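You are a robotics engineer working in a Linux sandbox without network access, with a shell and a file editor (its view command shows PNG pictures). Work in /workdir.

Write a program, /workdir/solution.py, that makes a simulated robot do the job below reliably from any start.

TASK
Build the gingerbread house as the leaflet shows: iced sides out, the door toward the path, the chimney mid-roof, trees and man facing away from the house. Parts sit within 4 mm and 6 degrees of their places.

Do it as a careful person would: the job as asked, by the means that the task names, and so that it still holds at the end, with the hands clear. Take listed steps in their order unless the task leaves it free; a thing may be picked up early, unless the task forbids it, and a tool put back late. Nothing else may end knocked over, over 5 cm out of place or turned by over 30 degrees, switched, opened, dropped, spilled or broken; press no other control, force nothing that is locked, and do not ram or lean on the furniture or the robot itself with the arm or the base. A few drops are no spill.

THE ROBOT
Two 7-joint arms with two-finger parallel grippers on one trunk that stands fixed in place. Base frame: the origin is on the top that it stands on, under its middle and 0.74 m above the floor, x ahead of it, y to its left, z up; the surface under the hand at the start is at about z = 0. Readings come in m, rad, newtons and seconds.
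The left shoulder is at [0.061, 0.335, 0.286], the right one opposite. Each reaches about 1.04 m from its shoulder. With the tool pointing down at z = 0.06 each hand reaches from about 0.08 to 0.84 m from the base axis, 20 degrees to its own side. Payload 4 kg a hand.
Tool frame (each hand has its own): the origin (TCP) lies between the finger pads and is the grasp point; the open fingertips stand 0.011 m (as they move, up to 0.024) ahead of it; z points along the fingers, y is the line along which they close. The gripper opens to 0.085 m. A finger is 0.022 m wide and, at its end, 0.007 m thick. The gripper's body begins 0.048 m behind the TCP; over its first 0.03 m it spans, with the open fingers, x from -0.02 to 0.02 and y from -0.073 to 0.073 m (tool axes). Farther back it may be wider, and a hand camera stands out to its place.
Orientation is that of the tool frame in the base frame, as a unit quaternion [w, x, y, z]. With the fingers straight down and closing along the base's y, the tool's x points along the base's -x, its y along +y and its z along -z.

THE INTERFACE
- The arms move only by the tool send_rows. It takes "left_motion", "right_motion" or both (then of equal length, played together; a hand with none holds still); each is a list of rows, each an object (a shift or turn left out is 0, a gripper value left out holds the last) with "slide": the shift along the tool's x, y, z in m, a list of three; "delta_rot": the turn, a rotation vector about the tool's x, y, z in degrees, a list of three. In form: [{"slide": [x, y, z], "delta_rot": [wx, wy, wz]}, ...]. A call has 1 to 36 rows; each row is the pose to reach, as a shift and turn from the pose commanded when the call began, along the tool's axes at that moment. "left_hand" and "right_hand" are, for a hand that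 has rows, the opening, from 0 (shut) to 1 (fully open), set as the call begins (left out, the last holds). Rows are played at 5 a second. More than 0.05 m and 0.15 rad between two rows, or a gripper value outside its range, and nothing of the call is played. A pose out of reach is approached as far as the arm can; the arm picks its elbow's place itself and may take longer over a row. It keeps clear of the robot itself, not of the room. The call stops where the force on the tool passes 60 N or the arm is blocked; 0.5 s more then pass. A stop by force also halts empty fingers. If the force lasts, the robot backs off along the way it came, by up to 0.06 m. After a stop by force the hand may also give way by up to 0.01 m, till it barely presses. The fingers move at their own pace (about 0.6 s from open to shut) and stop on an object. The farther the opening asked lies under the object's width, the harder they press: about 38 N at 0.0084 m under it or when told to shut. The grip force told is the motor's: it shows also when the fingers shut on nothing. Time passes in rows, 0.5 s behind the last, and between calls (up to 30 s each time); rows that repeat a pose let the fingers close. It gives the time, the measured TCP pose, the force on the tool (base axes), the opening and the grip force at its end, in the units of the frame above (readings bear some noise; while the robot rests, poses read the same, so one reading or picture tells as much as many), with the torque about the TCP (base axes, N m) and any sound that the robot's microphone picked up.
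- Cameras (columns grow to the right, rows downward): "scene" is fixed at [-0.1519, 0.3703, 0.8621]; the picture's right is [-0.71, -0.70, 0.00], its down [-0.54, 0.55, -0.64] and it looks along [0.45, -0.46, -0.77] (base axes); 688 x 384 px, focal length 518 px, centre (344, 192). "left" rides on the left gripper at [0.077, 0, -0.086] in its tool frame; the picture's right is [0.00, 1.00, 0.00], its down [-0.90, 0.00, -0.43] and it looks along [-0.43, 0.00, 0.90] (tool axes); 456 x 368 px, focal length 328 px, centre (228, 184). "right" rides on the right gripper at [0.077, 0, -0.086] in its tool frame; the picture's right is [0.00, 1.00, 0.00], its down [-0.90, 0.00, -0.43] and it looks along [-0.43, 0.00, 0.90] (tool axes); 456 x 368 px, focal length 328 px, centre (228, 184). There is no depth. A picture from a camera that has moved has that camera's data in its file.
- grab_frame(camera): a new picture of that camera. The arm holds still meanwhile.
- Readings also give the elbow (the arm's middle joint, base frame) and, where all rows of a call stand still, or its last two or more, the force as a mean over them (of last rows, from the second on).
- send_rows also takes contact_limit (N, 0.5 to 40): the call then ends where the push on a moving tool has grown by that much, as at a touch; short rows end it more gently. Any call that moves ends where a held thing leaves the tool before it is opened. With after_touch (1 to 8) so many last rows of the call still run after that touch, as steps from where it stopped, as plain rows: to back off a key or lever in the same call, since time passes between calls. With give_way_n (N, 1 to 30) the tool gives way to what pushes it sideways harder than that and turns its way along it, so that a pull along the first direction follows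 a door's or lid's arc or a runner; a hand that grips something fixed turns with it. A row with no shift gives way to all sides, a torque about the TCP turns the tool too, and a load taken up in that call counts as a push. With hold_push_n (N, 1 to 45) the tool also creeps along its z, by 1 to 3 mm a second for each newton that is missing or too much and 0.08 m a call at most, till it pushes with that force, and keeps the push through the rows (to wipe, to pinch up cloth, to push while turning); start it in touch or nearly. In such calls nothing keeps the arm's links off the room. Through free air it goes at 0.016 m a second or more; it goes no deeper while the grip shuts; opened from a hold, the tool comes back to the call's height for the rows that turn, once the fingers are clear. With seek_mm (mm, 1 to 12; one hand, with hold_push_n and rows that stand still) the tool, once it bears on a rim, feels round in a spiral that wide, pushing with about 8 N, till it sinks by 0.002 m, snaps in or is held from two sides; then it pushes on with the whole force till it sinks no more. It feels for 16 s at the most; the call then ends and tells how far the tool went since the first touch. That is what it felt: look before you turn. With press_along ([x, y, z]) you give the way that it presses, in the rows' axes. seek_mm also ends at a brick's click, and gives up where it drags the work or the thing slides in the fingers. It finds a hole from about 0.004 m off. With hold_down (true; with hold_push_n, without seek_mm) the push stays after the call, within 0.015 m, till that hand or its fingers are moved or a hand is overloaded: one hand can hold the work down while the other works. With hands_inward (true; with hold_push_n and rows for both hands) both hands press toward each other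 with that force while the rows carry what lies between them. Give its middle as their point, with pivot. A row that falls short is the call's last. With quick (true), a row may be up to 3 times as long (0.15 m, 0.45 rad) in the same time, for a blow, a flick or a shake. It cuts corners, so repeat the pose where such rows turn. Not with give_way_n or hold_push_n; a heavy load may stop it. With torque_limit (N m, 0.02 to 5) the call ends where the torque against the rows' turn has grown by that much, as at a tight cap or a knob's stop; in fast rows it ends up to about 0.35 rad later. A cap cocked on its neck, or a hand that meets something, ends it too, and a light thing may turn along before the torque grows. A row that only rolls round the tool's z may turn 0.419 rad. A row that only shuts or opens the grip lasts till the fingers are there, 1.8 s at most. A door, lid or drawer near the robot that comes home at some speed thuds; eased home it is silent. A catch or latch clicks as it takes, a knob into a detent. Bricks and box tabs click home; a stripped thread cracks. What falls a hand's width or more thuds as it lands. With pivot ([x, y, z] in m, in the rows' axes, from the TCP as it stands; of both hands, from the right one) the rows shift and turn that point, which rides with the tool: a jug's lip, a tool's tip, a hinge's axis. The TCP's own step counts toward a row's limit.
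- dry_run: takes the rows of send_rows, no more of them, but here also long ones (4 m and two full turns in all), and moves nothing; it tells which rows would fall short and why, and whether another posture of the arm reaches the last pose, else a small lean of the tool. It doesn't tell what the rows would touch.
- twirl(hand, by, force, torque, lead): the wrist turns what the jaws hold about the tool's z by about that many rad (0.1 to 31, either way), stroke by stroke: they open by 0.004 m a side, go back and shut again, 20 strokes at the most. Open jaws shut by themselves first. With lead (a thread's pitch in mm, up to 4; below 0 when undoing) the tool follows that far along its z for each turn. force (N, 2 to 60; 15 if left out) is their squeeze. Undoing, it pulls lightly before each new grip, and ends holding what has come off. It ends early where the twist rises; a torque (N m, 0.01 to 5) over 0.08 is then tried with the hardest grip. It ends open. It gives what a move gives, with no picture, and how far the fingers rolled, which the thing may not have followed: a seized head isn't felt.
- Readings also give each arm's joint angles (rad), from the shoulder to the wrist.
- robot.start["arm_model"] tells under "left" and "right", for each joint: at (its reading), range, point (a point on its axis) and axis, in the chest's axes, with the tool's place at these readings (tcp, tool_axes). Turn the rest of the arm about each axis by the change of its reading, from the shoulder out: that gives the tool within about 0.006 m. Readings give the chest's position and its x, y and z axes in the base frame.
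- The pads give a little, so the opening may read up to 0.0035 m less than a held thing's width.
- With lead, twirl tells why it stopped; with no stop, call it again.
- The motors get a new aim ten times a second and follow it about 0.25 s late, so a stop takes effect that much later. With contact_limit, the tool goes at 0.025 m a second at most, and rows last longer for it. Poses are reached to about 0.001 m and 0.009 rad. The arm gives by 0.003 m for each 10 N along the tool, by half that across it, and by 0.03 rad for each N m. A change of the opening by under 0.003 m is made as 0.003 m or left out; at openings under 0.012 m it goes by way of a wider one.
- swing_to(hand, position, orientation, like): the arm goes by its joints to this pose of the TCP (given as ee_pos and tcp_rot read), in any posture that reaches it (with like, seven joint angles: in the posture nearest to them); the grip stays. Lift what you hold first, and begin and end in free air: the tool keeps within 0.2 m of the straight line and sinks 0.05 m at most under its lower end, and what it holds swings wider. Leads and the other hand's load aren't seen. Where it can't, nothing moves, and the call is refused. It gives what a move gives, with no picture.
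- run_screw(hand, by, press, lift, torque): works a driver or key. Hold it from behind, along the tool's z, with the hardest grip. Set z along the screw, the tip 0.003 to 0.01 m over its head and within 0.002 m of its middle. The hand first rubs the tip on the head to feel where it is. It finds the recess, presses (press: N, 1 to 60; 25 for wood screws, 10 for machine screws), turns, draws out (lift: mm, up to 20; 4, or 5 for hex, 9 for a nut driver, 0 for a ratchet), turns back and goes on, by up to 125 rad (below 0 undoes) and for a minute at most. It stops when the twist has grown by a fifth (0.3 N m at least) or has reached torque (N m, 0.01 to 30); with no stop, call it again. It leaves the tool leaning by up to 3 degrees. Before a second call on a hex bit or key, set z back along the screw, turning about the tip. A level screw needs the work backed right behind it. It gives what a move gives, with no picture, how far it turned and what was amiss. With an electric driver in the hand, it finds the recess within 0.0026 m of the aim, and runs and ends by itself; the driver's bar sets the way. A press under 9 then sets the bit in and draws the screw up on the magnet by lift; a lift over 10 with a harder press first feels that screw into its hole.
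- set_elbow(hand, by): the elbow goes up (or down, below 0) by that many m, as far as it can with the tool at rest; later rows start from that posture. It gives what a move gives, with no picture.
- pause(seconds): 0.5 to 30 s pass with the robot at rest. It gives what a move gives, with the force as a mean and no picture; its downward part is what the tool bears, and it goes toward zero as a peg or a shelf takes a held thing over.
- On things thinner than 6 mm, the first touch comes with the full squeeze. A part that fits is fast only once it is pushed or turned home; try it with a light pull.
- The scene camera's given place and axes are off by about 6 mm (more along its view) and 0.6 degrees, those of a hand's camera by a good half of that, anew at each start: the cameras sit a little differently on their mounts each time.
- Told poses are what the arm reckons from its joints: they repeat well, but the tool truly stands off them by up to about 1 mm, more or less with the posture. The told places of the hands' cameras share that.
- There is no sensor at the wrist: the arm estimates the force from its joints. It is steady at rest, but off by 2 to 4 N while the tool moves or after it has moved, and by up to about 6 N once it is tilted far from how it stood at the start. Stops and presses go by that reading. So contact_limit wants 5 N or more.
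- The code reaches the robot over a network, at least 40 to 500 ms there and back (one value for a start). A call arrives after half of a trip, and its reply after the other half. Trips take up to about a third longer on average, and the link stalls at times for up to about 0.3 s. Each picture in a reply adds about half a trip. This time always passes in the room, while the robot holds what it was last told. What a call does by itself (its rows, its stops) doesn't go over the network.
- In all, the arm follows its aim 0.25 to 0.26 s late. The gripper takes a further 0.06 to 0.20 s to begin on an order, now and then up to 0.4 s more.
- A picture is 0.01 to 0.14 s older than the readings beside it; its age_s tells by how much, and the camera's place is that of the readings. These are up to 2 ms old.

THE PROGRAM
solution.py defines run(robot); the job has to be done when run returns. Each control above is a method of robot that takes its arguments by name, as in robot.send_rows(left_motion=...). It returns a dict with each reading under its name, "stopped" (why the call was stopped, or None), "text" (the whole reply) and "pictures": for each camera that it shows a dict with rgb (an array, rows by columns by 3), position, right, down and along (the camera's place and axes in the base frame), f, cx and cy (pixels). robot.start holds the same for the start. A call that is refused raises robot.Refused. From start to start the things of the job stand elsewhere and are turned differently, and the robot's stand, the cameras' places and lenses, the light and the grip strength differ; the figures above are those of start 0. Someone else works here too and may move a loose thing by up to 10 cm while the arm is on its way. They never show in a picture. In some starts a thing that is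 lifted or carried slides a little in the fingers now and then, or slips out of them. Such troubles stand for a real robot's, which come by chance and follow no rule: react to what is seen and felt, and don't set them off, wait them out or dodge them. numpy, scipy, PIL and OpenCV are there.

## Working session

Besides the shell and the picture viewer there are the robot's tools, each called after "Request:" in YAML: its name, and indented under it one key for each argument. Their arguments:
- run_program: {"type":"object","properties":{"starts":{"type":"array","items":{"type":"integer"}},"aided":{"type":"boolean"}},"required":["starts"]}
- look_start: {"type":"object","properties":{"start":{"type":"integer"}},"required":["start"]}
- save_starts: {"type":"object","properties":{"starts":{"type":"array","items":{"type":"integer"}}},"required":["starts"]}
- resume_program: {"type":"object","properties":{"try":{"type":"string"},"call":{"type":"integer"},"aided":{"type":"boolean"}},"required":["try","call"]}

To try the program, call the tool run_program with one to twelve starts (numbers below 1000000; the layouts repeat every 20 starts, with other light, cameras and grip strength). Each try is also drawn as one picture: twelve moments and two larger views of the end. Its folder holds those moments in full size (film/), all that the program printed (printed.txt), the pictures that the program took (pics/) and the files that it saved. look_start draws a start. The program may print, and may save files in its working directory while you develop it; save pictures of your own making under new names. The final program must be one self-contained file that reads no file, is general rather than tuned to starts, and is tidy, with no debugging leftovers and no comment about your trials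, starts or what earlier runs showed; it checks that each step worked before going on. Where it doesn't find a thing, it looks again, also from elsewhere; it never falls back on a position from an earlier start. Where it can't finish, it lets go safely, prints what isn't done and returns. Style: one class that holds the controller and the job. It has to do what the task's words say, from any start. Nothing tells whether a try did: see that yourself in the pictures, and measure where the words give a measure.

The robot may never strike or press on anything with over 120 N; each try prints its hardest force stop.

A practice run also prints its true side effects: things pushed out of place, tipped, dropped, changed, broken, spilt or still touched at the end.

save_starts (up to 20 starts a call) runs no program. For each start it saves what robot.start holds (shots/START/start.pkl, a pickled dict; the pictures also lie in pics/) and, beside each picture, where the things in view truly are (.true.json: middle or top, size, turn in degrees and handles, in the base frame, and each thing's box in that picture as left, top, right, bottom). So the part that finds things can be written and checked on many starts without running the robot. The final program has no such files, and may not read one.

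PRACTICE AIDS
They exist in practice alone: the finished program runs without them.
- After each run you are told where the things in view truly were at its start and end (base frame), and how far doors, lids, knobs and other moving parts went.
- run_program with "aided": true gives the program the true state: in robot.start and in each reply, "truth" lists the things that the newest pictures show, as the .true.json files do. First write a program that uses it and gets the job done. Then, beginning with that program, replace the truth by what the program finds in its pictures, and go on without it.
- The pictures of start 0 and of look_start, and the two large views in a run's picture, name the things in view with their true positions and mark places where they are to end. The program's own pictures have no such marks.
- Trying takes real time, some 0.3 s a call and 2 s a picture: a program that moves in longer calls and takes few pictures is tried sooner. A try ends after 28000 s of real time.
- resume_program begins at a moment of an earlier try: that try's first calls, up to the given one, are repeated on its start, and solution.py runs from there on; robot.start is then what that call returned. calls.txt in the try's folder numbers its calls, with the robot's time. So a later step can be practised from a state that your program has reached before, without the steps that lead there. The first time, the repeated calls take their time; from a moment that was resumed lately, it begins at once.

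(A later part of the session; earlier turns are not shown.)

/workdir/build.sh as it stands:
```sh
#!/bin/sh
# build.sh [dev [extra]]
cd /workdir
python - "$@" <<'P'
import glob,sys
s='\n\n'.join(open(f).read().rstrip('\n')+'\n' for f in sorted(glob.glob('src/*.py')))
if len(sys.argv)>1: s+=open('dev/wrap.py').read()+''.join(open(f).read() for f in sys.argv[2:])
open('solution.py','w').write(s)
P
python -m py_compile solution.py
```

```bash
cd /workdir; sed -n 450,900p src/f_job.py
```

```text
            return np.inf
        strain = max(posture(hand.arm, pose)[0] for pose in (tool, shift(z=40) @ tool @ shift(z=-HOVER)))
        from_other_arm = norm((moved(tool, (0, 0, -WRIST)) - self.other(hand).arm.points[1])[:2])
        return strain + max(6 - gap, 0) ** 2 / 10 + max(200 - from_other_arm, 0) ** 2 / 900

    def doubt(self, hand, tool):
        """What speaks against gripping there: that it was tried before, or is out of reach."""
        return sum(weight for who, pose, weight in self.doubts if who is hand and norm(offset(pose, tool) / AKIN) < 1)

    def best_goal(self, hand, grasp, step, cloud, least_gap=1.5):
        """The cost and the pose of the easiest way round to set the part in."""
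        costs = [self.effort(hand, grasp, self.cake @ goal @ grasp.pose, cloud, least_gap) for goal in step.poses]
        return min(costs), step.poses[np.argmin(costs)]

    def best_way(self, step, part):
        """The hand and grasp that bring this part to its place, if need be by way of the other hand."""
        cloud, picks = self.obstacles([part]), []
        best = SimpleNamespace(cost=np.inf, step=step, part=part, aside=None)
        for grasp, hand in product(grasps_on(part), self.hands):
            if grasp.cost > best.cost:
                break
            tool = part.pose @ grasp.pose
            cost = grasp.cost + self.effort(hand, grasp, tool, cloud) + self.doubt(hand, tool)
            cost += 0.1 * hand.parked + 0.5 * (part.pose[1, 3] * hand.arm.side < 0)
            if cost < best.cost:
                picks.append((cost, hand, grasp))
                cost += self.best_goal(hand, grasp, step, cloud)[0]
            if cost < best.cost:
                best = altered(best, cost=cost, hand=hand, grasp=grasp, two_hands=False)
        for cost, hand, grasp in sorted(picks, key=lambda pick: pick[0])[:8]:
            if cost + HAND_OVER < best.cost:
                cost += HAND_OVER + self.meeting(hand, grasp, grasp.pose, part, step)[0]
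                if cost < best.cost:
                    best = altered(best, cost=cost, hand=hand, grasp=grasp, two_hands=True)
        return best

    def slides(self, part):
        """The straight ways that the part is free to slide, the shortest first: each as its axes and its steps."""
        shape, cloud, pose = shape_of(part.kind), self.obstacles([part]), part.pose
        core = KDTree(shape.skin - 2.5 * shape.skin_normals)
        for length, angle in product((15, 30, 45, 60, 90, 130), range(0, 360, 30)):
            axes = shift(*moved(pose, shape.middle)[:2]) @ turn(z=heading(pose) + angle)
            shifts = [shift(*axes[:3, 0] * done) for done in range(0, length + 1, 5)]
            lifts = self.lifts(core.data[::5], [each @ pose for each in shifts], 0, [part])
            overlaps = [(core.query(moved(inv(each @ pose), cloud), distance_upper_bound=2)[0] < 2).sum()
                        for each in shifts]
            off_board = self.ground(axes[:3, 3]) and not self.ground(moved(axes, (length, 0, 0)), 10)
            if lifts.max() <= max(lifts[0], 0) + 4 and max(overlaps) <= overlaps[0] + 3 and not off_board:
                yield axes, shifts

    def best_fist(self, part, axes, shifts):
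        """The cost, hand and grasp of the easiest way to slide the part so with shut fingers."""
        cloud, best = self.obstacles([part]), (np.inf, None, None)
        for fist, hand in product(fists_for(part, axes), self.hands):
            tool = part.pose @ fist.pose
            cost = fist.cost + self.doubt(hand, tool)
            for each in shifts[::3]:
                if cost < best[0]:
                    cost = max(cost, fist.cost + self.doubt(hand, tool) + self.effort(hand, fist, each @ tool, cloud))
            if cost < best[0]:
                best = (cost, hand, fist)
        return best

    def way_to_free(self, step, part):
        """A push after which a part that cannot be gripped now can be; failing that, the longest there is, or None."""
        pose, push = part.pose, None
        for axes, shifts in self.slides(part):
            cost, hand, fist = self.best_fist(part, axes, shifts)
            if cost < 20:
                part.pose = shifts[-1] @ pose
                push, part.pose = altered(self.best_way(step, part), hand=hand, grasp=fist, aside=shifts[-1]), pose
                if np.isfinite(push.cost):
                    break
        return push

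    def way_to_clear(self, step, part):
        """The way to lift a part off and lay it down where the parts board is emptiest, or None."""
        others = np.concatenate([moved(pose, shape_of(kind).cloud) for kind, pose in self.things([part])[2:]])
        spots = moved(self.board, list(product(range(-60, 61, 30), range(-240, 241, 30), [0])))[:, :2]
        spot = spots[KDTree(others[:, :2]).query(spots)[0].argmax()]
        aside, cloud = shift(*spot - moved(part.pose, shape_of(part.kind).middle)[:2]), self.obstacles([part])
        ways = []
        for grasp, hand in product(grasps_on(part), self.hands):
            tool = part.pose @ grasp.pose
            cost = sum(self.effort(hand, grasp, pose, cloud) for pose in (tool, shift(z=20) @ aside @ tool))
            if np.isfinite(cost):
                ways.append(SimpleNamespace(cost=cost + grasp.cost + self.doubt(hand, tool), step=step, part=part,
                                            hand=hand, grasp=grasp, aside=aside))
        return min(ways, key=lambda way: way.cost, default=None)

    def blockers(self, step):
        """The parts, not yet due themselves, that have fallen onto the step's place or onto its parts."""
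        poses = [self.cake @ step.poses[0]] + [part.pose for part in self.free_parts(step)]
        room = KDTree(np.concatenate([moved(pose, shape_of(step.kind).cloud) for pose in poses]))
        due = {each.kind for each in self.steps if self.due(each)}
        return [part for later in self.steps if later.kind not in due for part in self.free_parts(later)
                if self.strays(part) and room.query(moved(part.pose, shape_of(part.kind).cloud))[0].min() < 3]

    def plan(self, step):
        """The best way to do the step that leaves a good way to do its twin, or None. Strays go first."""
        for part in self.blockers(step):
            if way := self.way_to_clear(step, part):
                return way
        parts = self.free_parts(step)
        twins = [each for each in self.steps if each.kind == step.kind and each is not step and not each.part]
        ways = [self.best_way(step, part) for part in parts]
        for way in ways:
            way.cost += sum(min(self.best_way(twin, part).cost, 40) for twin, part in product(twins, parts)
                            if part is not way.part)
        for way in sorted(ways, key=lambda way: (not self.strays(way.part), way.cost)):
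            way = way if np.isfinite(way.cost) else self.way_to_free(step, way.part)
            if way:
                return way
        return None

    def free_parts(self, step):
        return [part for part in self.parts if part.kind == step.kind and part.pose is not None
                and all(each.part is not part for each in self.steps)]

    def strays(self, part):
        """Whether the part lies over the cake board, where it is in the way."""
        corners = moved(inv(self.cake) @ part.pose, shape_of(part.kind).corners)
        return bool((np.abs(corners[:, :2]).max(axis=1) < 95).any())

    def meeting(self, giver, first, held, part, step):
        """Cost, grasp and the part's pose for handing it over; held is the giver's tool in the part's frame."""
        taker, cloud, open_hand = self.other(giver), self.obstacles([part]), hand_shape(85).cloud
        fingers = np.concatenate([moved(held @ shift(z=-back), hand_shape(round(first.opening)).edge_points)
                                  for back in (0, 15)])
        best = (np.inf, None, None)
        for grasp in grasps_of(step.kind):
            if grasp.cost + 2 > best[0]:
                break
            gap = min(hand_gap(grasp.pose @ shift(z=-back), grasp.opening, fingers) for back in (0, 25))
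            if gap <= 4:
                continue
            cost = grasp.cost + max(12 - gap, 0) / 3 + self.best_goal(taker, grasp, step, cloud)[0]
            if cost + 2 >= best[0]:
                continue
            across = unit(grasp.pose[:3, 2] - held[:3, 2]) * giver.arm.side
            up = -grasp.pose[:3, 2] - held[:3, 2] + 0.1 * held[:3, 0]
            up = unit(up - across * (up @ across))
            upright = frame(np.array([np.cross(across, up), across, up])) @ shift(*-shape_of(step.kind).middle)
            points = np.r_[moved(held, open_hand), moved(grasp.pose, open_hand), shape_of(step.kind).corners]
            pitches = range(0, 360, 45) if grasp.pose[:3, 2] @ held[:3, 2] < -0.9 else (-25, 0, 25)
            poses = [shift(x, y, 100) @ turn(y=pitch) @ upright
                     for x, y, pitch in product((290, 370), (-150, 150), pitches)]
            for pose, lift in zip(poses, self.lifts(points, poses)):
                pose = shift(z=lift + 1) @ pose
                strain = sum(max(posture(hand.arm, pose @ tool @ shift(z=-back))[0] for back in (0, 120))
                             for hand, tool in ((giver, held), (taker, grasp.pose)))
                if cost + strain + pose[2, 3] / 100 < best[0]:
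                    best = (cost + strain + pose[2, 3] / 100, grasp, pose)
        return best

    # ------------------------------------------------------------ handling parts

    def dropped(self, hand):
        load, hand.load = hand.load, None
        load.part.last, load.part.pose = load.source, None
        return Setback(f"the {load.part.kind} slipped out of the {hand.name} hand")

    def withdraw(self, hand, distance=HOVER):
        """Opens the fingers and draws them back along themselves."""
        hand.load = None
        self.set_fingers(hand, hand.grasp.opening)
        clear = hand.pose @ shift(z=-30)
        self.play(hand, between(hand.pose, clear, 8) + between(clear, hand.pose @ shift(z=-distance), 20))

    def close_up(self, hand, part):
        """Measures a part from close by; where the picture allows it, as resting squarely on the ground."""
        views, before = [self.look(hand)], part.pose
        found = self.refit(part, views, (3, 3, 2, 2, 2, 3))
        if not found.sure:
            if self.other(hand).load and found.length < 30:
                part.pose = before
                return
            raise Setback(f"the {part.kind} is not where it was")
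        part.pose = self.squared(part.kind, found.pose)
        upright = np.abs(part.pose[2, :3]) > 0.5
        resting = self.refit(part, views, np.r_[np.where(upright, 0.4, 3), np.where(upright, 3, 0.2)])
        at_rest = (norm(offset(found.pose, resting.pose)) < 8 and resting.support > found.support - 0.04
                   and norm((before - resting.pose)[2, :3]) < 0.055)
        part.pose = resting.pose if at_rest else found.pose

    def approach(self, hand, part, grasp, distance=HOVER):
        """Opens the fingers for the grasp, starting from shut, and brings them that far before the part."""
        hand.grasp = grasp
        self.set_fingers(hand, 0)
        self.set_fingers(hand, grasp.opening)
        self.travel(hand, part.pose @ grasp.pose @ shift(z=-distance))

    def shove(self, hand, part, push):
        """From the hand's place above: sets the shut fingers down behind the part or on it, and slides it along."""
        way, on_top = unit(push[:3, 3]), hand.grasp.hold == "top"
        if self.move(hand, part.pose @ hand.grasp.pose @ shift(z=8 * on_top), 4, contact_limit=7) != on_top:
            start = shift(z=-1.5 * on_top) @ hand.pose
            self.play(hand, between(start, shift(*8 * way) @ push @ start, 3), contact_limit=14 if on_top else 6)
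            self.move(hand, shift(*-4 * way) @ hand.pose)
        self.withdraw(hand)
        part.last, part.pose = push @ part.pose, None

    def grip(self, hand, part):
        """From the hand's place before the part: looks at it once more, closes in and grips it lightly."""
        grasp = hand.grasp
        for _ in range(3):
            self.close_up(hand, part)
            source, tool = part.pose, part.pose @ grasp.pose
            if norm(offset(hand.pose, tool @ shift(z=-HOVER))) < 5:
                break
            self.move(hand, tool @ shift(z=-HOVER))
        near = tool @ shift(z=10 - HOVER)
        self.play(hand, between(hand.pose, near, 5) + between(near, tool, 5), contact_limit=7)
        for tighter in (0, 0.9, 1.8, 2.7) if norm(offset(hand.pose, tool)[:3]) < 4 else ():
            self.set_fingers(hand, grasp.shut - tighter)
            if hand.squeeze > (4.3 if grasp.hold == "edge" else 2):
                hold = nudge(offset(hand.pose, tool) * (1, 0, 1, 0, 1, 0)) @ inv(grasp.pose)
                hand.load = SimpleNamespace(part=part, source=source, first=hold, pose=hold, rim=None)
                if grasp.hold == "face":
                    hand.load.rim = note_rim(*self.behind_load(hand, self.look(hand)), hold)
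                return
            self.set_fingers(hand, grasp.opening)
        self.withdraw(hand)
        raise Setback(f"the {hand.name} hand got no hold on the {part.kind}")

    def behind_load(self, hand, view):
        return view, self.backdrops([view], self.things([hand.load.part]))[0], hand.load.part.kind

    def measure_load(self, hand, view, pressed=False):
        """Finds how the part sits in the fingers."""
        load, grasp, seen = hand.load, hand.grasp, self.behind_load(hand, view)
        squeeze = (min(hand.opening / grasp.width, 1) - 1.01, 0.25 / grasp.width)
        if load.rim:
            slips, spread = (find_slip(*seen, load.rim, pressed), load.rim.slip), (0.1, 0.5, 0.1, 0.7, 0.1, 0.7)
            found, as_before = (fit_held(*seen, slipped(slip[None]) @ load.first, spread, squeeze) for slip in slips)
            if found.support < as_before.support - 0.04:
                found = as_before
            else:
                load.rim.slip = slips[0]
        else:
            found = fit_held(*seen, [load.first], (1, 0.7, 1, 1.5, 1.5, 1.5), squeeze)
            if found.support < 0.7:
                spread = (3, 1, 3, 1.5, 1.5, 1.5) if grasp.hold == "body" else (4, 1, 4, 6, 6, 6)
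                shifted = fit_held(*seen, [load.first, *likely_holds(*seen, grasp)], spread, squeeze)
                if shifted.support > found.support + 0.1:
                    found, load.first = shifted, inv(view.tool) @ shifted.pose
        if found.support < (0.25 if load.rim else 0.4):
            raise Setback(f"the {load.part.kind} sits badly in the hand") if hand.squeeze > 1 else self.dropped(hand)
        load.pose, load.part.pose = inv(view.tool) @ found.pose, found.pose

    def slid_far(self, hand):
        """Whether a plate has moved so far in the fingers that its rim no longer tells how it sits."""
        return hand.load.rim is not None and norm(hand.load.rim.slip / FAR_SLIP) > 1

    def show_load(self, hand):
        """Measures a plate from its face with the other hand's camera. Slips then count from there."""
        viewer, load, side = self.other(hand), hand.load, hand.arm.side
        self.travel(hand, shift(380, 80 * side, 280) @ turn(x=-45 * side) @ turn(z=180) @ DOWN)
        self.set_fingers(viewer, 85)
        view = self.look_at(viewer, moved(load.part.pose, shape_of(load.part.kind).middle), 240, 90 * side)
        if view:
            seen = self.behind_load(hand, altered(view, tool=hand.pose))
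            found = fit_held(*seen, [load.pose, *likely_holds(*seen, hand.grasp)], (4, 1, 4, 1, 6, 1), (0, 1e-4))
            if found.support > 0.6:
                load.rim.slip = offset(PADS, inv(hand.pose) @ found.pose @ inv(load.first) @ PADS)[::2]
        rim = note_rim(*self.behind_load(hand, self.look(hand)), slipped(load.rim.slip[None])[0] @ load.rim.hold)
        load.pose = load.first = rim.hold @ inv(load.rim.hold) @ load.first
        load.rim = rim
        self.park(viewer)

    def pick(self, hand, part):
        self.grip(hand, part)
        self.move(hand, shift(z=20) @ hand.pose, 6)
        self.move(hand, shift(z=max(self.lifts(self.bulk(hand), [hand.pose])[0], 10)) @ hand.pose, 25)
        self.measure_load(hand, self.look(hand))
        if self.slid_far(hand):
            self.show_load(hand)

    def hand_over(self, giver, step):
        taker, part = self.other(giver), giver.load.part
        cost, grasp, pose = self.meeting(giver, giver.grasp, inv(giver.load.pose), part, step)
        if np.isinf(cost):
            raise Setback(f"the {part.kind} cannot be handed over")
        self.travel(giver, pose @ inv(giver.load.pose))
        self.measure_load(giver, self.look(giver))
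        self.approach(taker, part, grasp, 120)
        self.move(taker, part.pose @ grasp.pose @ shift(z=-HOVER))
        self.grip(taker, part)
        self.withdraw(giver, 120)
        self.park(giver)
        self.measure_load(taker, self.look(taker))

    def place_for(self, hand, step):
        """The load's pose on the cake board, given how it now sits in the fingers."""
        grasp = altered(hand.grasp, pose=inv(hand.load.pose))
        cost, pose = self.best_goal(hand, grasp, step, self.obstacles([hand.load.part]), 0)
        if np.isinf(cost):
            raise Setback(f"the {step.kind} has moved in the fingers so that it cannot be set in")
        return pose @ shift(z=1.3 if step.kind == "roof" else 0)

    def tool_over(self, hand, place, height):
        return shift(z=height) @ self.cake @ place @ inv(hand.load.pose)

    def line_up(self, hand, step, place):
        """Brings the load close over its place, measuring both on the way down. Tells whether it stayed put."""
        for height, allowed in ((step.entry + 40, 4), (step.entry + 6, 1.5)):
            for _ in range(3):
                if norm(offset(hand.pose, self.tool_over(hand, place, height))) > 2:
                    self.move(hand, self.tool_over(hand, place, height), 10)
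                view = self.look(hand)
                self.measure_load(hand, view)
                if self.slid_far(hand):
                    return False
                self.track_cake([view], step)
                goal, pose = self.cake @ place, hand.load.part.pose
                if norm(np.r_[(goal - pose)[:2, 3], offset(pose, goal)[3:]]) < allowed:
                    break
                self.place_for(hand, step)
        return True

    def seat(self, hand, step, place):
        """Lowers the load till it is home; where it catches, again a little to the side. Tells whether it is home."""
        load, height, tilt, aside = hand.load, step.entry + 3, 0.0, np.zeros(2)
        for wiggle, allowed in zip(WIGGLES, np.linspace(0.75, 1.4, len(WIGGLES))):
            aside = aside + (1.2 * np.sign(tilt), 0) if abs(tilt) > 1.5 else np.array(wiggle)
            depth = 4 + load.rim.slip[1].clip(0, 4) if load.rim and step.kind != "roof" else 1.5
            top, near, home = (self.tool_over(hand, place @ shift(*aside), z) for z in (height, min(height, 9), -depth))
            self.move(hand, top, 3)
            self.play(hand, between(top, near, 3) + between(near, home, 1.5), contact_limit=6)
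            self.measure_load(hand, self.look(hand), pressed=True)
            height, tilt = (load.part.pose - self.cake @ place)[2, 3], offset(self.cake @ place, load.part.pose)[4]
            load.part.pose = shift(z=max(-height, 0)) @ load.part.pose  # nothing can sink below its seat
            if self.slid_far(hand):
                break
            if self.miss(step, load.part.pose) < allowed:
                return True
            height += 3
        self.move(hand, shift(z=max(step.entry + 15 - height, 5)) @ hand.pose, 5)
        return False

    def set_in(self, hand, step):
        """Lines the load up over its place, lowers it till it is seated and lets go."""
        for _ in range(3):
            place = self.place_for(hand, step)
            self.travel(hand, self.tool_over(hand, place, step.entry + 40))
            if self.line_up(hand, step, place) and self.seat(hand, step, place):
                return self.withdraw(hand)
            if hand.load.rim:
                self.show_load(hand)
        raise Setback(f"the {step.kind} does not go into its place")

    def check(self, hand, part, step):
        """Measures a part that was just set in, from where the hand is and from its side."""
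        views = [self.look(hand)]
        middle = moved(part.pose, shape_of(part.kind).middle)
        outward = -part.pose[:3, 1]
        yaw = np.degrees(np.arctan2(-outward[1], -outward[0]))
        side = self.look_at(hand, middle, 200, yaw) or self.look_at(hand, middle, 200, yaw + 180)
        views += [side] if side else []
        self.track_cake(views, step)
        found = self.refit(part, views, (3, 3, 3, 3, 3, 3))
        part.pose = found.pose
        if not found.sure or self.miss(step, part.pose) > 1:
            raise Setback(f"the {part.kind} is not in its place")
        self.tick_off()

    def carry_out(self, way):
        hand, part, step = way.hand, way.part, way.step
        step.tries += 1
        self.doubts.append((hand, part.pose @ way.grasp.pose, step.tries))
        self.approach(hand, part, way.grasp)
        if not way.grasp.width:
            self.shove(hand, part, way.aside)
            raise Setback(f"the {part.kind} had to be pushed to where it can be gripped")
        self.pick(hand, part)
        if way.aside is not None:
            hand.load.source = way.aside @ hand.load.source
            raise Setback(f"the {part.kind} was in the way and is laid aside")
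        if way.two_hands:
            self.hand_over(hand, step)
            hand = self.other(hand)
        self.set_in(hand, step)
        self.check(hand, part, step)

    def put_back(self, hand):
        """Lowers the load where it was taken till it touches, and lets go."""
        self.park(self.other(hand))
        tool = hand.load.source @ inv(hand.load.pose)
        self.travel(hand, shift(z=max(self.lifts(self.bulk(hand), [tool])[0], 0)) @ tool)
        self.move(hand, shift(z=self.sunk(moved(hand.pose, self.bulk(hand))) - 2) @ hand.pose, 3, contact_limit=6)
        self.withdraw(hand)

    # ------------------------------------------------------------ the whole job

    def due(self, step):
        return (not step.part and step.tries < TRIES and self.free_parts(step) and not self.covered(step)
                and all(each.part for each in self.steps[:step.rests_on]))

    def next_way(self):
        """The way to do the first step that can be done now, with the hand that isn't needed parked."""
        for step in filter(self.due, self.steps):
            while way := self.plan(step):
                hand, tool = way.hand, way.part.pose @ way.grasp.pose
                self.park(self.other(hand))
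                poses = self.route(hand, tool @ shift(z=-HOVER)) + [tool, shift(z=40) @ tool]
                if self.doubt(hand, tool) >= 20 or self.in_reach(hand, poses):
                    return way
                self.doubts.append((hand, tool, 20))
        return None

    def build(self):
        known = inspected = False
        setbacks = 0
        while setbacks < SETBACKS:
            try:
                for hand in self.hands:
                    if hand.load:
                        self.put_back(hand)
                if not known:
                    self.survey()
                way = self.next_way()
                if way:
                    inspected = False
                    self.carry_out(way)
                    known = all(step.part for step in takewhile(lambda step: step is not way.step, self.steps))
                elif inspected:
                    break
                else:
                    inspected = True
                    self.confirm_parts(self.circle_cake(min(self.hands, key=lambda hand: hand.parked)))
                    known = all(step.part for step in self.steps)
            except (Setback, self.robot.Refused) as reason:
                print(f"Looking again: {reason}.")
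                setbacks, known = setbacks + 1, False
        self.finish()

    def finish(self):
        for hand in self.hands:
            try:
                if hand.load:
                    self.put_back(hand)
                self.park(hand)
            except (Setback, self.robot.Refused) as reason:
                print(f"The {hand.name} hand stays where it is: {reason}.")
        undone = [step.kind for step in self.steps if not step.part]
        print(f"Not in place: {', '.join(undone)}." if undone else "The gingerbread house is built.")


def run(robot):
    HouseBuilder(robot).build()
```

```bash
cd /workdir; cat dev/ex22.py; ./build.sh dev dev/ex22.py; ls runs | tail -5
```

```text
SETBACKS = 6
def _prelude(b):
    _D.rng = np.random.default_rng(int(abs(b.hands[0].pose[0, 3]) * 100) + int(b.robot.start['pictures']['scene']['rgb'].sum() % 9973))
_grip0 = HouseBuilder.grip
def _grip(s, hand, part):
    _grip0(s, hand, part)
    if hand.load.rim and not s.other(hand).load:
        load, hand.load = hand.load, None
        s.set_fingers(hand, hand.grasp.opening)
        top = -moved(hand.pose @ load.pose, shape_of(part.kind).cloud)[:, 2].max() + moved(hand.pose, (0, 0, fingertip(6)))[2]
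        z = _D.rng.uniform(12, max(13, -top - 12)); tilt = _D.rng.uniform(-15, 15) * (_D.rng.random() < .7)
        down = -hand.pose[2, :3]
        slip = np.array([z * down[0], z * down[2], tilt])
        s.move(hand, hand.pose @ inv(slipped(slip[None])[0]), 4)
        for tighter in (0, .9, 1.8):
            s.set_fingers(hand, hand.grasp.shut - tighter)
            if hand.squeeze > 2: break
            s.set_fingers(hand, hand.grasp.opening)
        hand.load = load
        _p('INDUCED SLIP', part.kind, slip)
HouseBuilder.grip = _grip
045_start160
045_start165
045_start167
045_start171
fake
```

Request:
run_program:
  starts: [165,167,171,174]
  aided: true

```text
start 165: the program ran to its end; ended at 845 s after 406 calls; force stops 0; side effects: none; picture: runs/046_start165/film.png
truly, at the start (base frame, m): cake board middle [0.326, 0.006, 0.022], turned -91.0 degrees; gingerbread wall middle [0.24, 0.197, 0.044], turned -91.0 degrees; gingerbread wall middle [0.3, 0.196, 0.044], turned -91.0 degrees; gingerbread door gable middle [0.365, 0.2, 0.062], turned -91.0 degrees; gingerbread window gable middle [0.435, 0.198, 0.062], turned -91.0 degrees; gingerbread roof middle [0.326, -0.185, 0.023], turned -91.0 degrees; gingerbread roof middle [0.426, -0.187, 0.023], turned -91.0 degrees; gingerbread tree middle [0.248, -0.138, 0.045], turned -91.0 degrees; gingerbread man middle [0.247, -0.205, 0.042], turned -91.0 degrees; leaflet middle [0.6, -0.175, 0.133], turned -90.0 degrees; yellow t-shirt middle [0.624, 0.186, 0.035], its own corners (two of the hem, then the upper outer ends) [[0.648, 0.126, 0.001], [0.601, 0.177, 0.001], [0.635, 0.292, 0.001], [0.663, 0.21, 0.001]], the middle of its top edge [0.645, 0.202, 0.077], 17% lying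 open; parts board middle [0.331, 0.005, 0.011], turned -91.0 degrees
truly, at the end (base frame, m): cake board middle [0.326, 0.005, 0.022], turned -91.0 degrees; gingerbread wall middle [0.357, 0.043, 0.054], turned 179.0 degrees; gingerbread wall middle [0.355, -0.033, 0.054], turned -1.0 degrees; gingerbread door gable middle [0.316, 0.006, 0.072], turned -92.0 degrees; gingerbread window gable middle [0.396, 0.004, 0.072], turned 88.0 degrees; gingerbread roof middle [0.358, 0.04, 0.107], turned 178.0 degrees; gingerbread roof middle [0.356, -0.031, 0.107], turned -2.0 degrees; gingerbread chimney middle [0.357, 0.005, 0.138], turned 88.0 degrees; gingerbread tree middle [0.276, 0.078, 0.055], turned -91.0 degrees; gingerbread man middle [0.244, -0.022, 0.052], turned -91.0 degrees; gingerbread tree middle [0.273, -0.065, 0.055], turned -91.0 degrees
The gingerbread house is built.

start 167: the program ran to its end; ended at 871 s after 415 calls; force stops 0; side effects: none; picture: runs/046_start167/film.png
truly, at the start (base frame, m): cake board middle [0.36, 0.042, 0.022], turned -6.0 degrees; gingerbread wall middle [0.228, 0.221, 0.044], turned -90.0 degrees; gingerbread wall middle [0.288, 0.221, 0.044], turned -90.0 degrees; gingerbread door gable middle [0.353, 0.227, 0.062], turned -90.0 degrees; gingerbread window gable middle [0.423, 0.227, 0.062], turned -90.0 degrees; gingerbread roof middle [0.325, -0.158, 0.023], turned -90.0 degrees; gingerbread roof middle [0.434, -0.184, 0.023], turned -92.0 degrees; gingerbread chimney middle [0.452, -0.291, 0.033], turned -177.0 degrees; gingerbread tree middle [0.245, -0.114, 0.045], turned -90.0 degrees; gingerbread man middle [0.246, -0.181, 0.042], turned -90.0 degrees; gingerbread tree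 middle [0.246, -0.249, 0.045], turned -90.0 degrees; leaflet middle [0.6, -0.175, 0.133], turned -90.0 degrees; yellow t-shirt middle [0.624, 0.186, 0.035], its own corners (two of the hem, then the upper outer ends) [[0.648, 0.126, 0.001], [0.601, 0.177, 0.001], [0.635, 0.292, 0.001], [0.663, 0.21, 0.001]], the middle of its top edge [0.645, 0.202, 0.077], 17% lying open; parts board middle [0.324, 0.032, 0.011], turned -90.0 degrees
truly, at the end (base frame, m): cake board middle [0.36, 0.042, 0.022], turned -6.0 degrees; gingerbread wall middle [0.402, 0.068, 0.054], turned 84.0 degrees; gingerbread wall middle [0.326, 0.076, 0.054], turned -96.0 degrees; gingerbread door gable middle [0.359, 0.032, 0.072], turned -6.0 degrees; gingerbread window gable middle [0.368, 0.111, 0.072], turned 174.0 degrees; gingerbread roof middle [0.399, 0.068, 0.107], turned 84.0 degrees; gingerbread roof middle [0.328, 0.075, 0.107], turned -96.0 degrees; gingerbread chimney middle [0.364, 0.071, 0.138], turned 174.0 degrees; gingerbread tree middle [0.284, -0.002, 0.055], turned -6.0 degrees; gingerbread man middle [0.381, -0.043, 0.052], turned -6.0 degrees
The gingerbread house is built.

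start 171: the program ran to its end; ended at 1086 s after 536 calls; force stops 0; side effects: none; picture: runs/046_start171/film.png
truly, at the start (base frame, m): cake board middle [0.271, 0.037, 0.022], turned -89.0 degrees; gingerbread wall middle [0.238, 0.227, 0.044], turned -89.0 degrees; gingerbread door gable middle [0.303, 0.233, 0.062], turned -89.0 degrees; gingerbread window gable middle [0.373, 0.234, 0.062], turned -89.0 degrees; gingerbread roof middle [0.278, -0.153, 0.023], turned -89.0 degrees; gingerbread roof middle [0.378, -0.151, 0.023], turned -89.0 degrees; gingerbread chimney middle [0.237, -0.254, 0.033], turned -23.0 degrees; gingerbread tree middle [0.198, -0.109, 0.045], turned -89.0 degrees; gingerbread man middle [0.2, -0.176, 0.042], turned -89.0 degrees; gingerbread tree middle [0.201, -0.244, 0.045], turned -89.0 degrees; leaflet middle [0.55, -0.175, 0.133], turned -90.0 degrees; yellow t-shirt middle [0.574, 0.186, 0.035], its own corners (two of the hem, then the upper outer ends) [[0.598, 0.126, 0.001], [0.551, 0.177, 0.001], [0.585, 0.292, 0.001], [0.613, 0.211, 0.001]], the middle of its top edge [0.595, 0.202, 0.077], 17% lying open; parts board middle [0.276, 0.037, 0.011], turned -89.0 degrees
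truly, at the end (base frame, m): cake board middle [0.271, 0.037, 0.022], turned -89.0 degrees; gingerbread wall middle [0.301, 0.0, 0.054], turned 1.0 degrees; gingerbread wall middle [0.3, 0.076, 0.054], turned -179.0 degrees; gingerbread door gable middle [0.261, 0.038, 0.072], turned -89.0 degrees; gingerbread window gable middle [0.34, 0.039, 0.072], turned 91.0 degrees; gingerbread roof middle [0.3, 0.074, 0.107], turned -179.0 degrees; gingerbread roof middle [0.301, 0.003, 0.107], turned 1.0 degrees; gingerbread chimney middle [0.3, 0.038, 0.138], turned -89.0 degrees; gingerbread tree middle [0.218, 0.107, 0.055], turned -89.0 degrees; gingerbread man middle [0.19, 0.006, 0.052], turned -89.0 degrees; gingerbread tree middle [0.221, -0.035, 0.055], turned -89.0 degrees
Looking again: the right hand got no hold on the roof.
Looking again: the chimney slipped out of the left hand.
Looking again: the tree slipped out of the left hand.
The gingerbread house is built.

start 174: the program ran to its end; ended at 886 s after 402 calls; force stops 0; side effects: none; picture: runs/046_start174/film.png
truly, at the start (base frame, m): cake board middle [0.316, 0.02, 0.022], turned -93.0 degrees; gingerbread wall middle [0.236, 0.215, 0.044], turned -93.0 degrees; gingerbread wall middle [0.295, 0.212, 0.044], turned -93.0 degrees; gingerbread door gable middle [0.361, 0.213, 0.062], turned -93.0 degrees; gingerbread window gable middle [0.431, 0.21, 0.062], turned -93.0 degrees; gingerbread roof middle [0.31, -0.17, 0.023], turned -93.0 degrees; gingerbread roof middle [0.41, -0.175, 0.023], turned -93.0 degrees; gingerbread chimney middle [0.42, -0.341, 0.015], turned -100.0 degrees; gingerbread tree middle [0.233, -0.121, 0.045], turned -93.0 degrees; gingerbread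 man middle [0.23, -0.187, 0.042], turned -93.0 degrees; gingerbread tree middle [0.227, -0.255, 0.045], turned -93.0 degrees; leaflet middle [0.6, -0.175, 0.133], turned -90.0 degrees; yellow t-shirt middle [0.624, 0.186, 0.035], its own corners (two of the hem, then the upper outer ends) [[0.648, 0.126, 0.001], [0.601, 0.177, 0.001], [0.635, 0.292, 0.001], [0.663, 0.21, 0.001]], the middle of its top edge [0.645, 0.202, 0.077], 17% lying open; parts board middle [0.321, 0.02, 0.011], turned -93.0 degrees
truly, at the end (base frame, m): cake board middle [0.316, 0.02, 0.022], turned -93.0 degrees; gingerbread wall middle [0.343, -0.019, 0.054], turned -3.0 degrees; gingerbread wall middle [0.347, 0.057, 0.054], turned 177.0 degrees; gingerbread door gable middle [0.305, 0.021, 0.072], turned -93.0 degrees; gingerbread window gable middle [0.385, 0.017, 0.072], turned 87.0 degrees; gingerbread roof middle [0.348, 0.054, 0.107], turned 177.0 degrees; gingerbread roof middle [0.344, -0.017, 0.107], turned -3.0 degrees; gingerbread chimney middle [0.345, 0.019, 0.138], turned -93.0 degrees; gingerbread tree middle [0.267, 0.094, 0.055], turned -93.0 degrees; gingerbread man middle [0.232, -0.005, 0.052], turned -93.0 degrees; gingerbread tree middle [0.26, -0.05, 0.055], turned -93.0 degrees
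The gingerbread house is built.
```

```bash
cd /workdir; for s in 165 167 171 174; do echo == $s; grep -E 'INDUCED|SHOWN|>>>|miss' runs/046_start$s/log.txt | cut -c1-170; done; cat dev/meas.py
```

```text
== 165
[ 130.5 c49 cpu66] INDUCED SLIP wall [-4.9 18.  -0. ]
[ 156.9 c61 cpu68] SHOWN L17 wall [-3.8 17.5  0.7] sup 0.95 in 24 s ERR [-1.4 -1.5  0.1] yaw 169.6/169.0 tilt 47
[ 175.6 c70 cpu69]    miss seat 0.22 [ 0.7 -0.3  0.2 -0.3 -0.  -0.4]
[ 184.6 c75 cpu70]    miss check 0.23 [ 0.7 -0.2  0.   0.1 -0.1 -0.6]
[ 214.6 c89 cpu70] INDUCED SLIP wall [-0.1 15.7  0. ]
[ 240.7 c101 cpu71] SHOWN L27 wall [-1.3 17.5 -0.4] sup 0.92 in 23 s ERR [-1.4  1.2 -1.6] yaw -179.3/-180.0 tilt 45
[ 251.8 c108 cpu73]    miss seat 0.21 [-0.1  0.4 -0.   0.4 -0.9 -0.2]
[ 260.8 c113 cpu73]    miss check 0.31 [-0.9  0.6 -0.   0.1  0.1 -0.2]
[ 288.7 c126 cpu75] INDUCED SLIP door gable [ 0.  14.9  0. ]
[ 314.6 c138 cpu76] SHOWN L37 door gable [ 0.2 14.1 -0.1] sup 0.97 in 23 s ERR [-2.4 -1.4  0.9] yaw -179.6/-180.0 tilt 45
[ 333.2 c147 cpu77]    miss seat 0.31 [ 1.  -0.1  0.2 -0.2 -0.2 -0.3]
[ 352.3 c155 cpu78]    miss check 0.12 [ 0.3 -0.3  0.   0.2  0.2 -0.2]
[ 373.1 c167 cpu79] INDUCED SLIP window gable [-0.  12.3 -8.6]
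[ 397.5 c178 cpu81] SHOWN L47 window gable [ 0.5 12.3 -8.8] sup 0.93 in 21 s ERR [-1.6 -0.4  0.6] yaw -6.3/-6.0 tilt 46
[ 416.4 c187 cpu82]    miss seat 0.32 [-0.8 -0.1  0.7  0.2  0.  -0.3]
[ 425.5 c192 cpu83]    miss check 0.21 [-0.7 -0.1 -0.1 -0.  -0.2 -0.3]
[ 470.6 c213 cpu89]    miss seat 0.27 [-0.1 -0.3  0.8 -0.2  0.3 -0.2]
[ 479.8 c218 cpu89]    miss check 0.42 [-0.3 -1.4  0.1 -0.4 -0.1 -1. ]
[ 525.1 c240 cpu91]    miss seat 0.35 [-0.5 -0.9  0.4  0.  -0.4  0.4]
[ 534.4 c245 cpu91]    miss check 0.35 [-0.3 -1.   0.4 -0.7  0.4  0.3]
[ 564.1 c263 cpu93]    miss seat 0.17 [  0.6   0.2  -0.   -0.2   0.2 179.7]
[ 572.6 c268 cpu94]    miss check 0.16 [ -0.1   0.3   0.5   0.4  -0.7 179.7]
[ 600.0 c280 cpu97] INDUCED SLIP tree [ 5.3 21.   0. ]
[ 625.6 c292 cpu98] SHOWN L78 tree [ 4.5 20.5  0.9] sup 0.89 in 23 s ERR [-0.4  0.4 -0.2] yaw 169.1/170.0 tilt 47
[ 641.1 c302 cpu99]    miss seat 2.01 [ 1.7  0.7  6.4  0.1 -5.  -0.2]
[ 645.9 c305 cpu99]    miss seat 0.45 [-1.5 -0.1 -0.  -0.  -0.   0.3]
[ 656.6 c311 cpu99]    miss check 0.27 [ 0.6 -0.4  0.5  0.4  0.1  1. ]
[ 689.7 c326 cpu101] INDUCED SLIP tree [-0.  12.4  8.4]
[ 715.2 c338 cpu101] SHOWN L90 tree [ 0.4 10.8  7.3] sup 0.87 in 23 s ERR [-1.4 -0.5  1.5] yaw 5.1/6.0 tilt 46
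[ 729.4 c346 cpu102]    miss seat 0.43 [ 1.4 -0.   0.2  0.3 -0.5 -0.3]
[ 740.4 c352 cpu102]    miss check 0.23 [ 0.  -0.3  0.7 -0.1  0.1  0.4]
[ 763.2 c365 cpu103] INDUCED SLIP man [ 4.3 16.5  7.8]
[ 788.3 c377 cpu104] SHOWN L101 man [ 6.  17.8  5.7] sup 0.95 in 22 s ERR [-1.5 -0.8  1.8] yaw 14.4/15.0 tilt 48
[ 801.8 c385 cpu105]    miss seat 0.89 [ 1.3  0.5  2.6  0.3 -1.8 -0.1]
[ 805.5 c388 cpu105]    miss seat 1.04 [-1.9  0.7  2.7  0.1 -0.1 -0.2]
[ 809.8 c391 cpu106]    miss seat 0.95 [ 2.1  0.   2.3  0.1  0.2 -0.2]
[ 818.7 c396 cpu106]    miss check 0.21 [-0.3 -0.4  0.5 -0.1 -0.2 -0.1]
[ 844.5 c406 cpu107] >>> The gingerbread house is built.
== 167
[ 117.5 c44 cpu66] INDUCED SLIP wall [-0.  13.7 -0. ]
[ 143.4 c56 cpu68] SHOWN L17 wall [-0.1 18.4 -1.3] sup 0.94 in 23 s ERR [0.3 1.  1. ] yaw -178.9/-179.0 tilt 45
[ 157.9 c64 cpu69]    miss seat 0.30 [-0.  -0.6  0.8  0.1 -0.1 -0.2]
[ 166.6 c69 cpu70]    miss check 0.23 [-0.1 -0.3  0.7  0.2  0.1 -0.1]
[ 187.4 c80 cpu71] INDUCED SLIP wall [-0.1 15.3 11.6]
[ 213.1 c92 cpu72] SHOWN L27 wall [ 1.1 14.6 12.9] sup 0.94 in 23 s ERR [2.9 0.3 0.7] yaw 170.8/172.0 tilt 46
[ 226.3 c100 cpu74]    miss seat 1.33 [ 0.4 -0.8  4.3 -0.3 -4.1 -0.4]
[ 230.6 c103 cpu74]    miss seat 1.14 [-1.6  0.3  3.4 -0.4 -2.8 -0.2]
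[ 234.4 c106 cpu75]    miss seat 2.08 [-3.2  0.   6.1  0.3  2.8  0.3]
[ 238.8 c109 cpu75]    miss seat 1.16 [-1.   0.4  3.7  0.1 -4.   0.4]
[ 243.2 c112 cpu75]    miss seat 1.72 [-2.9  0.7  4.8 -0.   5.3 -0.2]
[ 247.4 c115 cpu76]    miss seat 1.48 [-3.1 -0.6  3.7  0.2 -1.5 -0.2]
[ 271.5 c125 cpu77] SHOWN L37 wall [-0.3 -5.  -4.5] sup 0.95 in 22 s ERR [2.6 1.  0.3] yaw 174.4/175.0 tilt 45
[ 284.3 c132 cpu78]    miss seat 0.31 [-1.   0.2 -0.  -0.   0.8  0. ]
[ 295.0 c138 cpu79]    miss check 0.25 [ 0.3 -0.1  0.8  0.2  0.4  0. ]
[ 322.7 c152 cpu80] INDUCED SLIP door gable [ 0.1 14.  10.8]
[ 350.4 c165 cpu81] SHOWN L48 door gable [-0.6 13.1  9.7] sup 0.94 in 20 s ERR [ 0.5 -1.1  0.4] yaw 6.9/8.0 tilt 45
[ 366.7 c173 cpu83]    miss seat 0.18 [-0.2 -0.1 -0.   0.1  0.9  0. ]
[ 375.6 c178 cpu84]    miss check 0.12 [-0.1  0.2 -0.4  0.3 -0.1  0.1]
[ 394.8 c190 cpu85] INDUCED SLIP window gable [-0.  16.7 -6. ]
[ 419.7 c202 cpu86] SHOWN L58 window gable [-0.3 16.4 -6.7] sup 0.90 in 22 s ERR [ 0.1 -0.7  0.5] yaw -4.7/-4.0 tilt 45
[ 441.0 c211 cpu87]    miss seat 0.12 [-0.1 -0.3  0.1 -0.1  0.4 -0. ]
[ 457.2 c218 cpu88]    miss check 0.29 [-0.3 -0.1 -0.9  0.1  0.1 -0.1]
[ 534.4 c241 cpu130]    miss seat 0.29 [ 0.5 -0.3  0.7 -0.4  0.1 -0.3]
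[ 543.2 c246 cpu130]    miss check 0.22 [ 0.6  0.4  0.  -0.6  0.1  0.2]
[ 573.4 c263 cpu132]    miss seat 0.31 [ 0.4 -0.4  0.9  0.   0.2 -0.3]
[ 584.4 c269 cpu132]    miss check 0.26 [ 0.3 -0.8  0.  -0.1  0.3  0.3]
[ 614.0 c286 cpu134]    miss seat 0.08 [ 0.3 -0.  -0.   0.2 -0.  -0.3]
[ 630.0 c293 cpu134]    miss check 0.08 [-0.1 -0.2  0.1  0.3 -0.2 -0.2]
[ 654.6 c305 cpu140] INDUCED SLIP tree [-4.1 15.1  0. ]
[ 680.5 c317 cpu141] SHOWN L89 tree [-3.9 14.3 -1. ] sup 0.98 in 23 s ERR [1.1 0.4 1.1] yaw 11.3/11.0 tilt 48
[ 692.0 c324 cpu142]    miss seat 0.56 [ 0.4  0.2  1.8  0.  -0.3  0. ]
[ 700.5 c329 cpu142]    miss check 0.24 [ 0.8  0.2  0.1  0.3 -0.  -0.5]
[ 733.8 c344 cpu143] INDUCED SLIP tree [ 0.1 17.  -1.3]
[ 762.1 c357 cpu144] SHOWN L100 tree [ 0.6 15.9 -1. ] sup 0.91 in 20 s ERR [ 1.2 -0.3  0.5] yaw -0.6/-1.0 tilt 45
[ 773.3 c364 cpu145]    miss seat 0.19 [ 0.2 -0.6 -0.   0.1 -0.  -0. ]
[ 782.2 c369 cpu145]    miss check 0.27 [-0.8 -0.3 -0.2  0.  -0.4  0.1]
[ 801.4 c380 cpu146] INDUCED SLIP man [ 4.6 17.6  0. ]
[ 826.3 c392 cpu147] SHOWN L110 man [ 4.6 16.4  0.3] sup 0.97 in 22 s ERR [ 1.  -0.9 -0.1] yaw 10.8/11.0 tilt 47
[ 837.0 c399 cpu148]    miss seat 0.08 [-0.2  0.2 -0.  -0.  -0.1  0.1]
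[ 845.9 c404 cpu149]    miss check 0.10 [-0.3  0.1 -0.   0.4 -0.3  0.2]
[ 871.3 c415 cpu150] >>> The gingerbread house is built.
== 171
[ 110.7 c43 cpu68] INDUCED SLIP wall [-5.6 20.6 -0. ]
[ 134.9 c55 cpu69] SHOWN L17 wall [-6.  18.5  0. ] sup 0.94 in 22 s ERR [ 0.5 -0.9  1.1] yaw -168.7/-169.0 tilt 47
[ 150.2 c63 cpu71]    miss seat 0.51 [ 0.2 -0.1  1.7 -0.1  0.3 -0.2]
[ 165.4 c70 cpu71]    miss check 0.26 [-0.8  0.1  0.1  0.4  0.  -0. ]
[ 184.0 c82 cpu73] INDUCED SLIP wall [-0.  13.2  0. ]
[ 208.3 c94 cpu74] SHOWN L27 wall [-0.4 12.2 -0.8] sup 1.00 in 22 s ERR [0.7 0.1 0.2] yaw 0.9/0.0 tilt 45
[ 224.7 c102 cpu76]    miss seat 0.10 [ 0.1 -0.2  0.2  0.2 -0.2 -0.2]
[ 232.7 c107 cpu76]    miss check 0.09 [-0.1  0.2 -0.1 -0.  -0.1 -0.4]
[ 249.9 c118 cpu77] INDUCED SLIP door gable [ 0.1 22.9  0. ]
[ 273.5 c130 cpu79] SHOWN L37 door gable [ 0.1 22.9 -0.8] sup 0.94 in 21 s ERR [0.5 0.5 0.2] yaw -179.5/180.0 tilt 45
[ 291.1 c139 cpu80]    miss seat 0.32 [-0.9  0.6 -0.   0.  -0.1  0.2]
[ 299.1 c144 cpu81]    miss check 0.27 [-0.8  0.1  0.3  0.4  0.1 -0. ]
[ 329.0 c159 cpu82] INDUCED SLIP window gable [-0. 23. -0.]
[ 352.8 c171 cpu83] SHOWN L47 window gable [ 0.6 22.1  0.6] sup 0.96 in 21 s ERR [ 1.9 -0.4  1.2] yaw -179.9/180.0 tilt 45
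[ 369.0 c179 cpu85]    miss seat 0.24 [ 0.4  0.   0.6  0.5 -0.1  0. ]
[ 377.2 c184 cpu85]    miss check 0.13 [ 0.1  0.4 -0.   0.5 -0.1 -0.1]
[ 413.2 c202 cpu88] >>> Looking again: the right hand got no hold on the roof.
[ 529.0 c257 cpu104]    miss seat 0.40 [-0.2  0.1  1.3 -0.2  0.1 -0.1]
[ 537.5 c262 cpu105]    miss check 0.40 [-0.5 -1.1  0.5 -0.1  0.  -0.8]
[ 607.1 c285 cpu126]    miss seat 0.28 [-0.2 -0.4  0.8 -0.1 -0.1 -0.1]
[ 615.3 c290 cpu127]    miss check 0.24 [ 0.2 -0.7 -0.4 -0.7  0.  -0.3]
[ 633.5 c300 cpu127] >>> Looking again: the chimney slipped out of the left hand.
[ 721.5 c348 cpu134]    miss seat 0.09 [  -0.1    0.3   -0.    -0.2   -0.2 -179.9]
[ 729.5 c353 cpu135]    miss check 0.18 [ -0.4  -0.1   0.    0.7  -0.5 179.3]
[ 752.9 c364 cpu140] INDUCED SLIP tree [  6.1  22.9 -15. ]
[ 780.9 c378 cpu140] SHOWN L105 tree [  6.8  29.3 -11. ] sup 0.89 in 21 s ERR [ 0.2  0.7 -0.3] yaw 177.1/178.0 tilt 45
[ 793.8 c386 cpu141]    miss seat 0.23 [-0.3  0.7 -0.   0.4  0.   0.4]
[ 803.5 c392 cpu142]    miss check 0.34 [ 0.8  0.7 -0.3  0.5 -0.1  0.1]
[ 835.7 c407 cpu144] INDUCED SLIP tree [-0.  12.5 14.1]
[ 840.6 c411 cpu144] >>> Looking again: the tree slipped out of the left hand.
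[ 974.3 c477 cpu159]    miss seat 0.21 [-0.1  0.7  0.  -0.3  0.1 -0.1]
[ 982.1 c482 cpu159]    miss check 0.28 [-0.7  0.5 -0.4 -0.  -0.3 -0. ]
[1010.5 c496 cpu161] INDUCED SLIP man [ 0.  12.5  0. ]
[1038.0 c510 cpu163] SHOWN L142 man [ 0.8  9.7 -0.6] sup 0.98 in 22 s ERR [1.  0.7 1.1] yaw -0.6/0.0 tilt 45
[1050.7 c518 cpu164]    miss seat 1.32 [-1.5  0.1  1.8 -0.2  6.6 -0.1]
[1054.3 c521 cpu164]    miss seat 0.71 [ 1.7  0.1  1.6 -0.3 -0.2  0.2]
[1062.5 c526 cpu165]    miss check 0.15 [-0.1  0.1  0.5  0.1  0.1 -0.2]
[1086.5 c536 cpu166] >>> The gingerbread house is built.
== 174
[ 123.2 c44 cpu67] INDUCED SLIP wall [ 0.1 26.2 -0.5]
[ 149.8 c56 cpu68] SHOWN L17 wall [-0.8 26.1 -1.9] sup 0.93 in 24 s ERR [-2.6  0.1  0.2] yaw -178.8/-180.0 tilt 45
[ 167.1 c64 cpu70]    miss seat 0.23 [-0.4  0.4  0.5  0.2 -0.2 -0.4]
[ 183.8 c71 cpu70]    miss check 0.38 [-0.9  0.5  0.7  0.4  0.2 -0.3]
[ 204.6 c83 cpu72] INDUCED SLIP wall [ 0.  19.7 -1.7]
[ 231.9 c95 cpu73] SHOWN L27 wall [ 0.7 19.8 -0.5] sup 0.99 in 24 s ERR [-0.8  0.6 -0.6] yaw 0.3/1.0 tilt 45
[ 249.6 c103 cpu75]    miss seat 0.10 [-0.2 -0.3 -0.   0.  -0.4  0.3]
[ 258.8 c108 cpu75]    miss check 0.08 [ 0.2 -0.  -0.2  0.   0.2  0.3]
[ 290.3 c122 cpu76] INDUCED SLIP door gable [ 0.1 17.   0. ]
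[ 317.4 c134 cpu77] SHOWN L37 door gable [ 0.9 15.8 -0.6] sup 1.00 in 24 s ERR [-0.7  0.4  0.5] yaw 179.7/-180.0 tilt 45
[ 336.3 c143 cpu79]    miss seat 0.29 [-0.6  0.4  0.6 -0.5 -0.2  0.2]
[ 356.4 c151 cpu79]    miss check 0.23 [ 0.3 -0.4  0.6  0.3 -0.   0.1]
[ 378.1 c163 cpu81] INDUCED SLIP window gable [-0.  12.5  4.4]
[ 404.3 c175 cpu82] SHOWN L47 window gable [ 0.5 12.7  4.6] sup 0.94 in 23 s ERR [-1.7  0.2  0.4] yaw 3.0/3.0 tilt 45
[ 423.6 c184 cpu83]    miss seat 0.11 [-0.   0.3  0.3  0.1 -0.1 -0.4]
[ 432.9 c189 cpu84]    miss check 0.29 [ 0.4  0.2 -0.9 -0.2 -0.2 -0.4]
[ 478.1 c210 cpu88]    miss seat 0.29 [ 0.3 -0.8  0.4  0.1 -0.   0. ]
[ 487.7 c215 cpu88]    miss check 0.29 [ 0.3 -0.7  0.5 -0.3 -0.  -0.4]
[ 542.9 c238 cpu90]    miss seat 0.50 [-0.3 -0.7  1.5  0.1 -0.1 -0.4]
[ 552.0 c243 cpu90]    miss check 0.21 [-0.5 -0.2  0.4 -0.6 -0.3 -0.1]
[ 598.0 c264 cpu92]    miss seat 0.23 [ -0.7   0.1  -0.    0.7   0.1 179.9]
[ 606.8 c269 cpu92]    miss check 0.08 [  -0.1   -0.2    0.    -0.3   -0.2 -179.9]
[ 632.4 c280 cpu96] INDUCED SLIP tree [ 5.3 19.4 -0. ]
[ 659.0 c292 cpu97] SHOWN L78 tree [ 4.6 19.3 -0.5] sup 0.91 in 24 s ERR [-2.6  0.8 -0.8] yaw 169.3/169.0 tilt 47
[ 675.6 c302 cpu98]    miss seat 0.38 [-1.2 -0.5 -0.  -0.1  0.2  0. ]
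[ 687.0 c308 cpu98]    miss check 0.33 [ 0.8 -0.7  0.4  0.4 -0.   1. ]
[ 722.4 c323 cpu100] INDUCED SLIP tree [-0.  16.1  0. ]
[ 749.2 c335 cpu101] SHOWN L89 tree [-0.3 16.5 -0.4] sup 0.90 in 24 s ERR [-2.  -0.4 -0.6] yaw -0.1/0.0 tilt 45
[ 763.9 c343 cpu102]    miss seat 0.35 [ 1.1 -0.2  0.  -0.3  0.1  0.1]
[ 775.5 c349 cpu102]    miss check 0.35 [ 0.9 -0.5 -0.6  0.   0.3  0.9]
[ 798.4 c360 cpu104] INDUCED SLIP man [ 4.3 16.2 -0. ]
[ 831.5 c376 cpu105] SHOWN L101 man [ 4.3 14.7 -0.5] sup 0.97 in 24 s ERR [-1.8  0.6  0.2] yaw 10.3/11.0 tilt 47
[ 847.6 c386 cpu107]    miss seat 0.21 [ 0.6 -0.3  0.3 -0.3  0.  -0.1]
[ 856.9 c391 cpu108]    miss check 0.31 [-0.2 -0.3 -1.  -0.2 -0.3 -0.4]
[ 886.1 c402 cpu108] >>> The gingerbread house is built.
import sys,numpy as np
# cake(x y yaw) then: wall wall door window roof roof chimney tree man tree, each x y z yaw
G={'w':[(38,30,54,90),(-38,30,54,-90)],'d':[(0,-10,72,0)],'g':[(0,70,72,180)],'r':[(35.4,30,107,90),(-35.4,30,107,-90)],'c':[(0,30,138,0),(0,30,138,180)],'t':[(72,-52,55,0),(-72,-52,55,0)],'m':[(30,-82,52,0)]}
for line in sys.stdin:
    n,*v=line.split(); v=np.array(v,float); cx,cy,a=v[:3]; c,s=np.cos(np.radians(a)),np.sin(np.radians(a)); worst=[0,0]
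    for k,(x,y,z,w) in zip('wwdgrrctmt',v[3:].reshape(-1,4)):
        p=np.array([c*(x-cx)+s*(y-cy),-s*(x-cx)+c*(y-cy),z])
        e=min((np.linalg.norm(p-g[:3])+abs((w-a-g[3]+180)%360-180),np.linalg.norm(p-g[:3]),abs((w-a-g[3]+180)%360-180)) for g in map(np.array,G[k]))
        worst=np.maximum(worst,e[1:])
    print(n,'worst %.1f mm %.0f deg'%tuple(worst))
```

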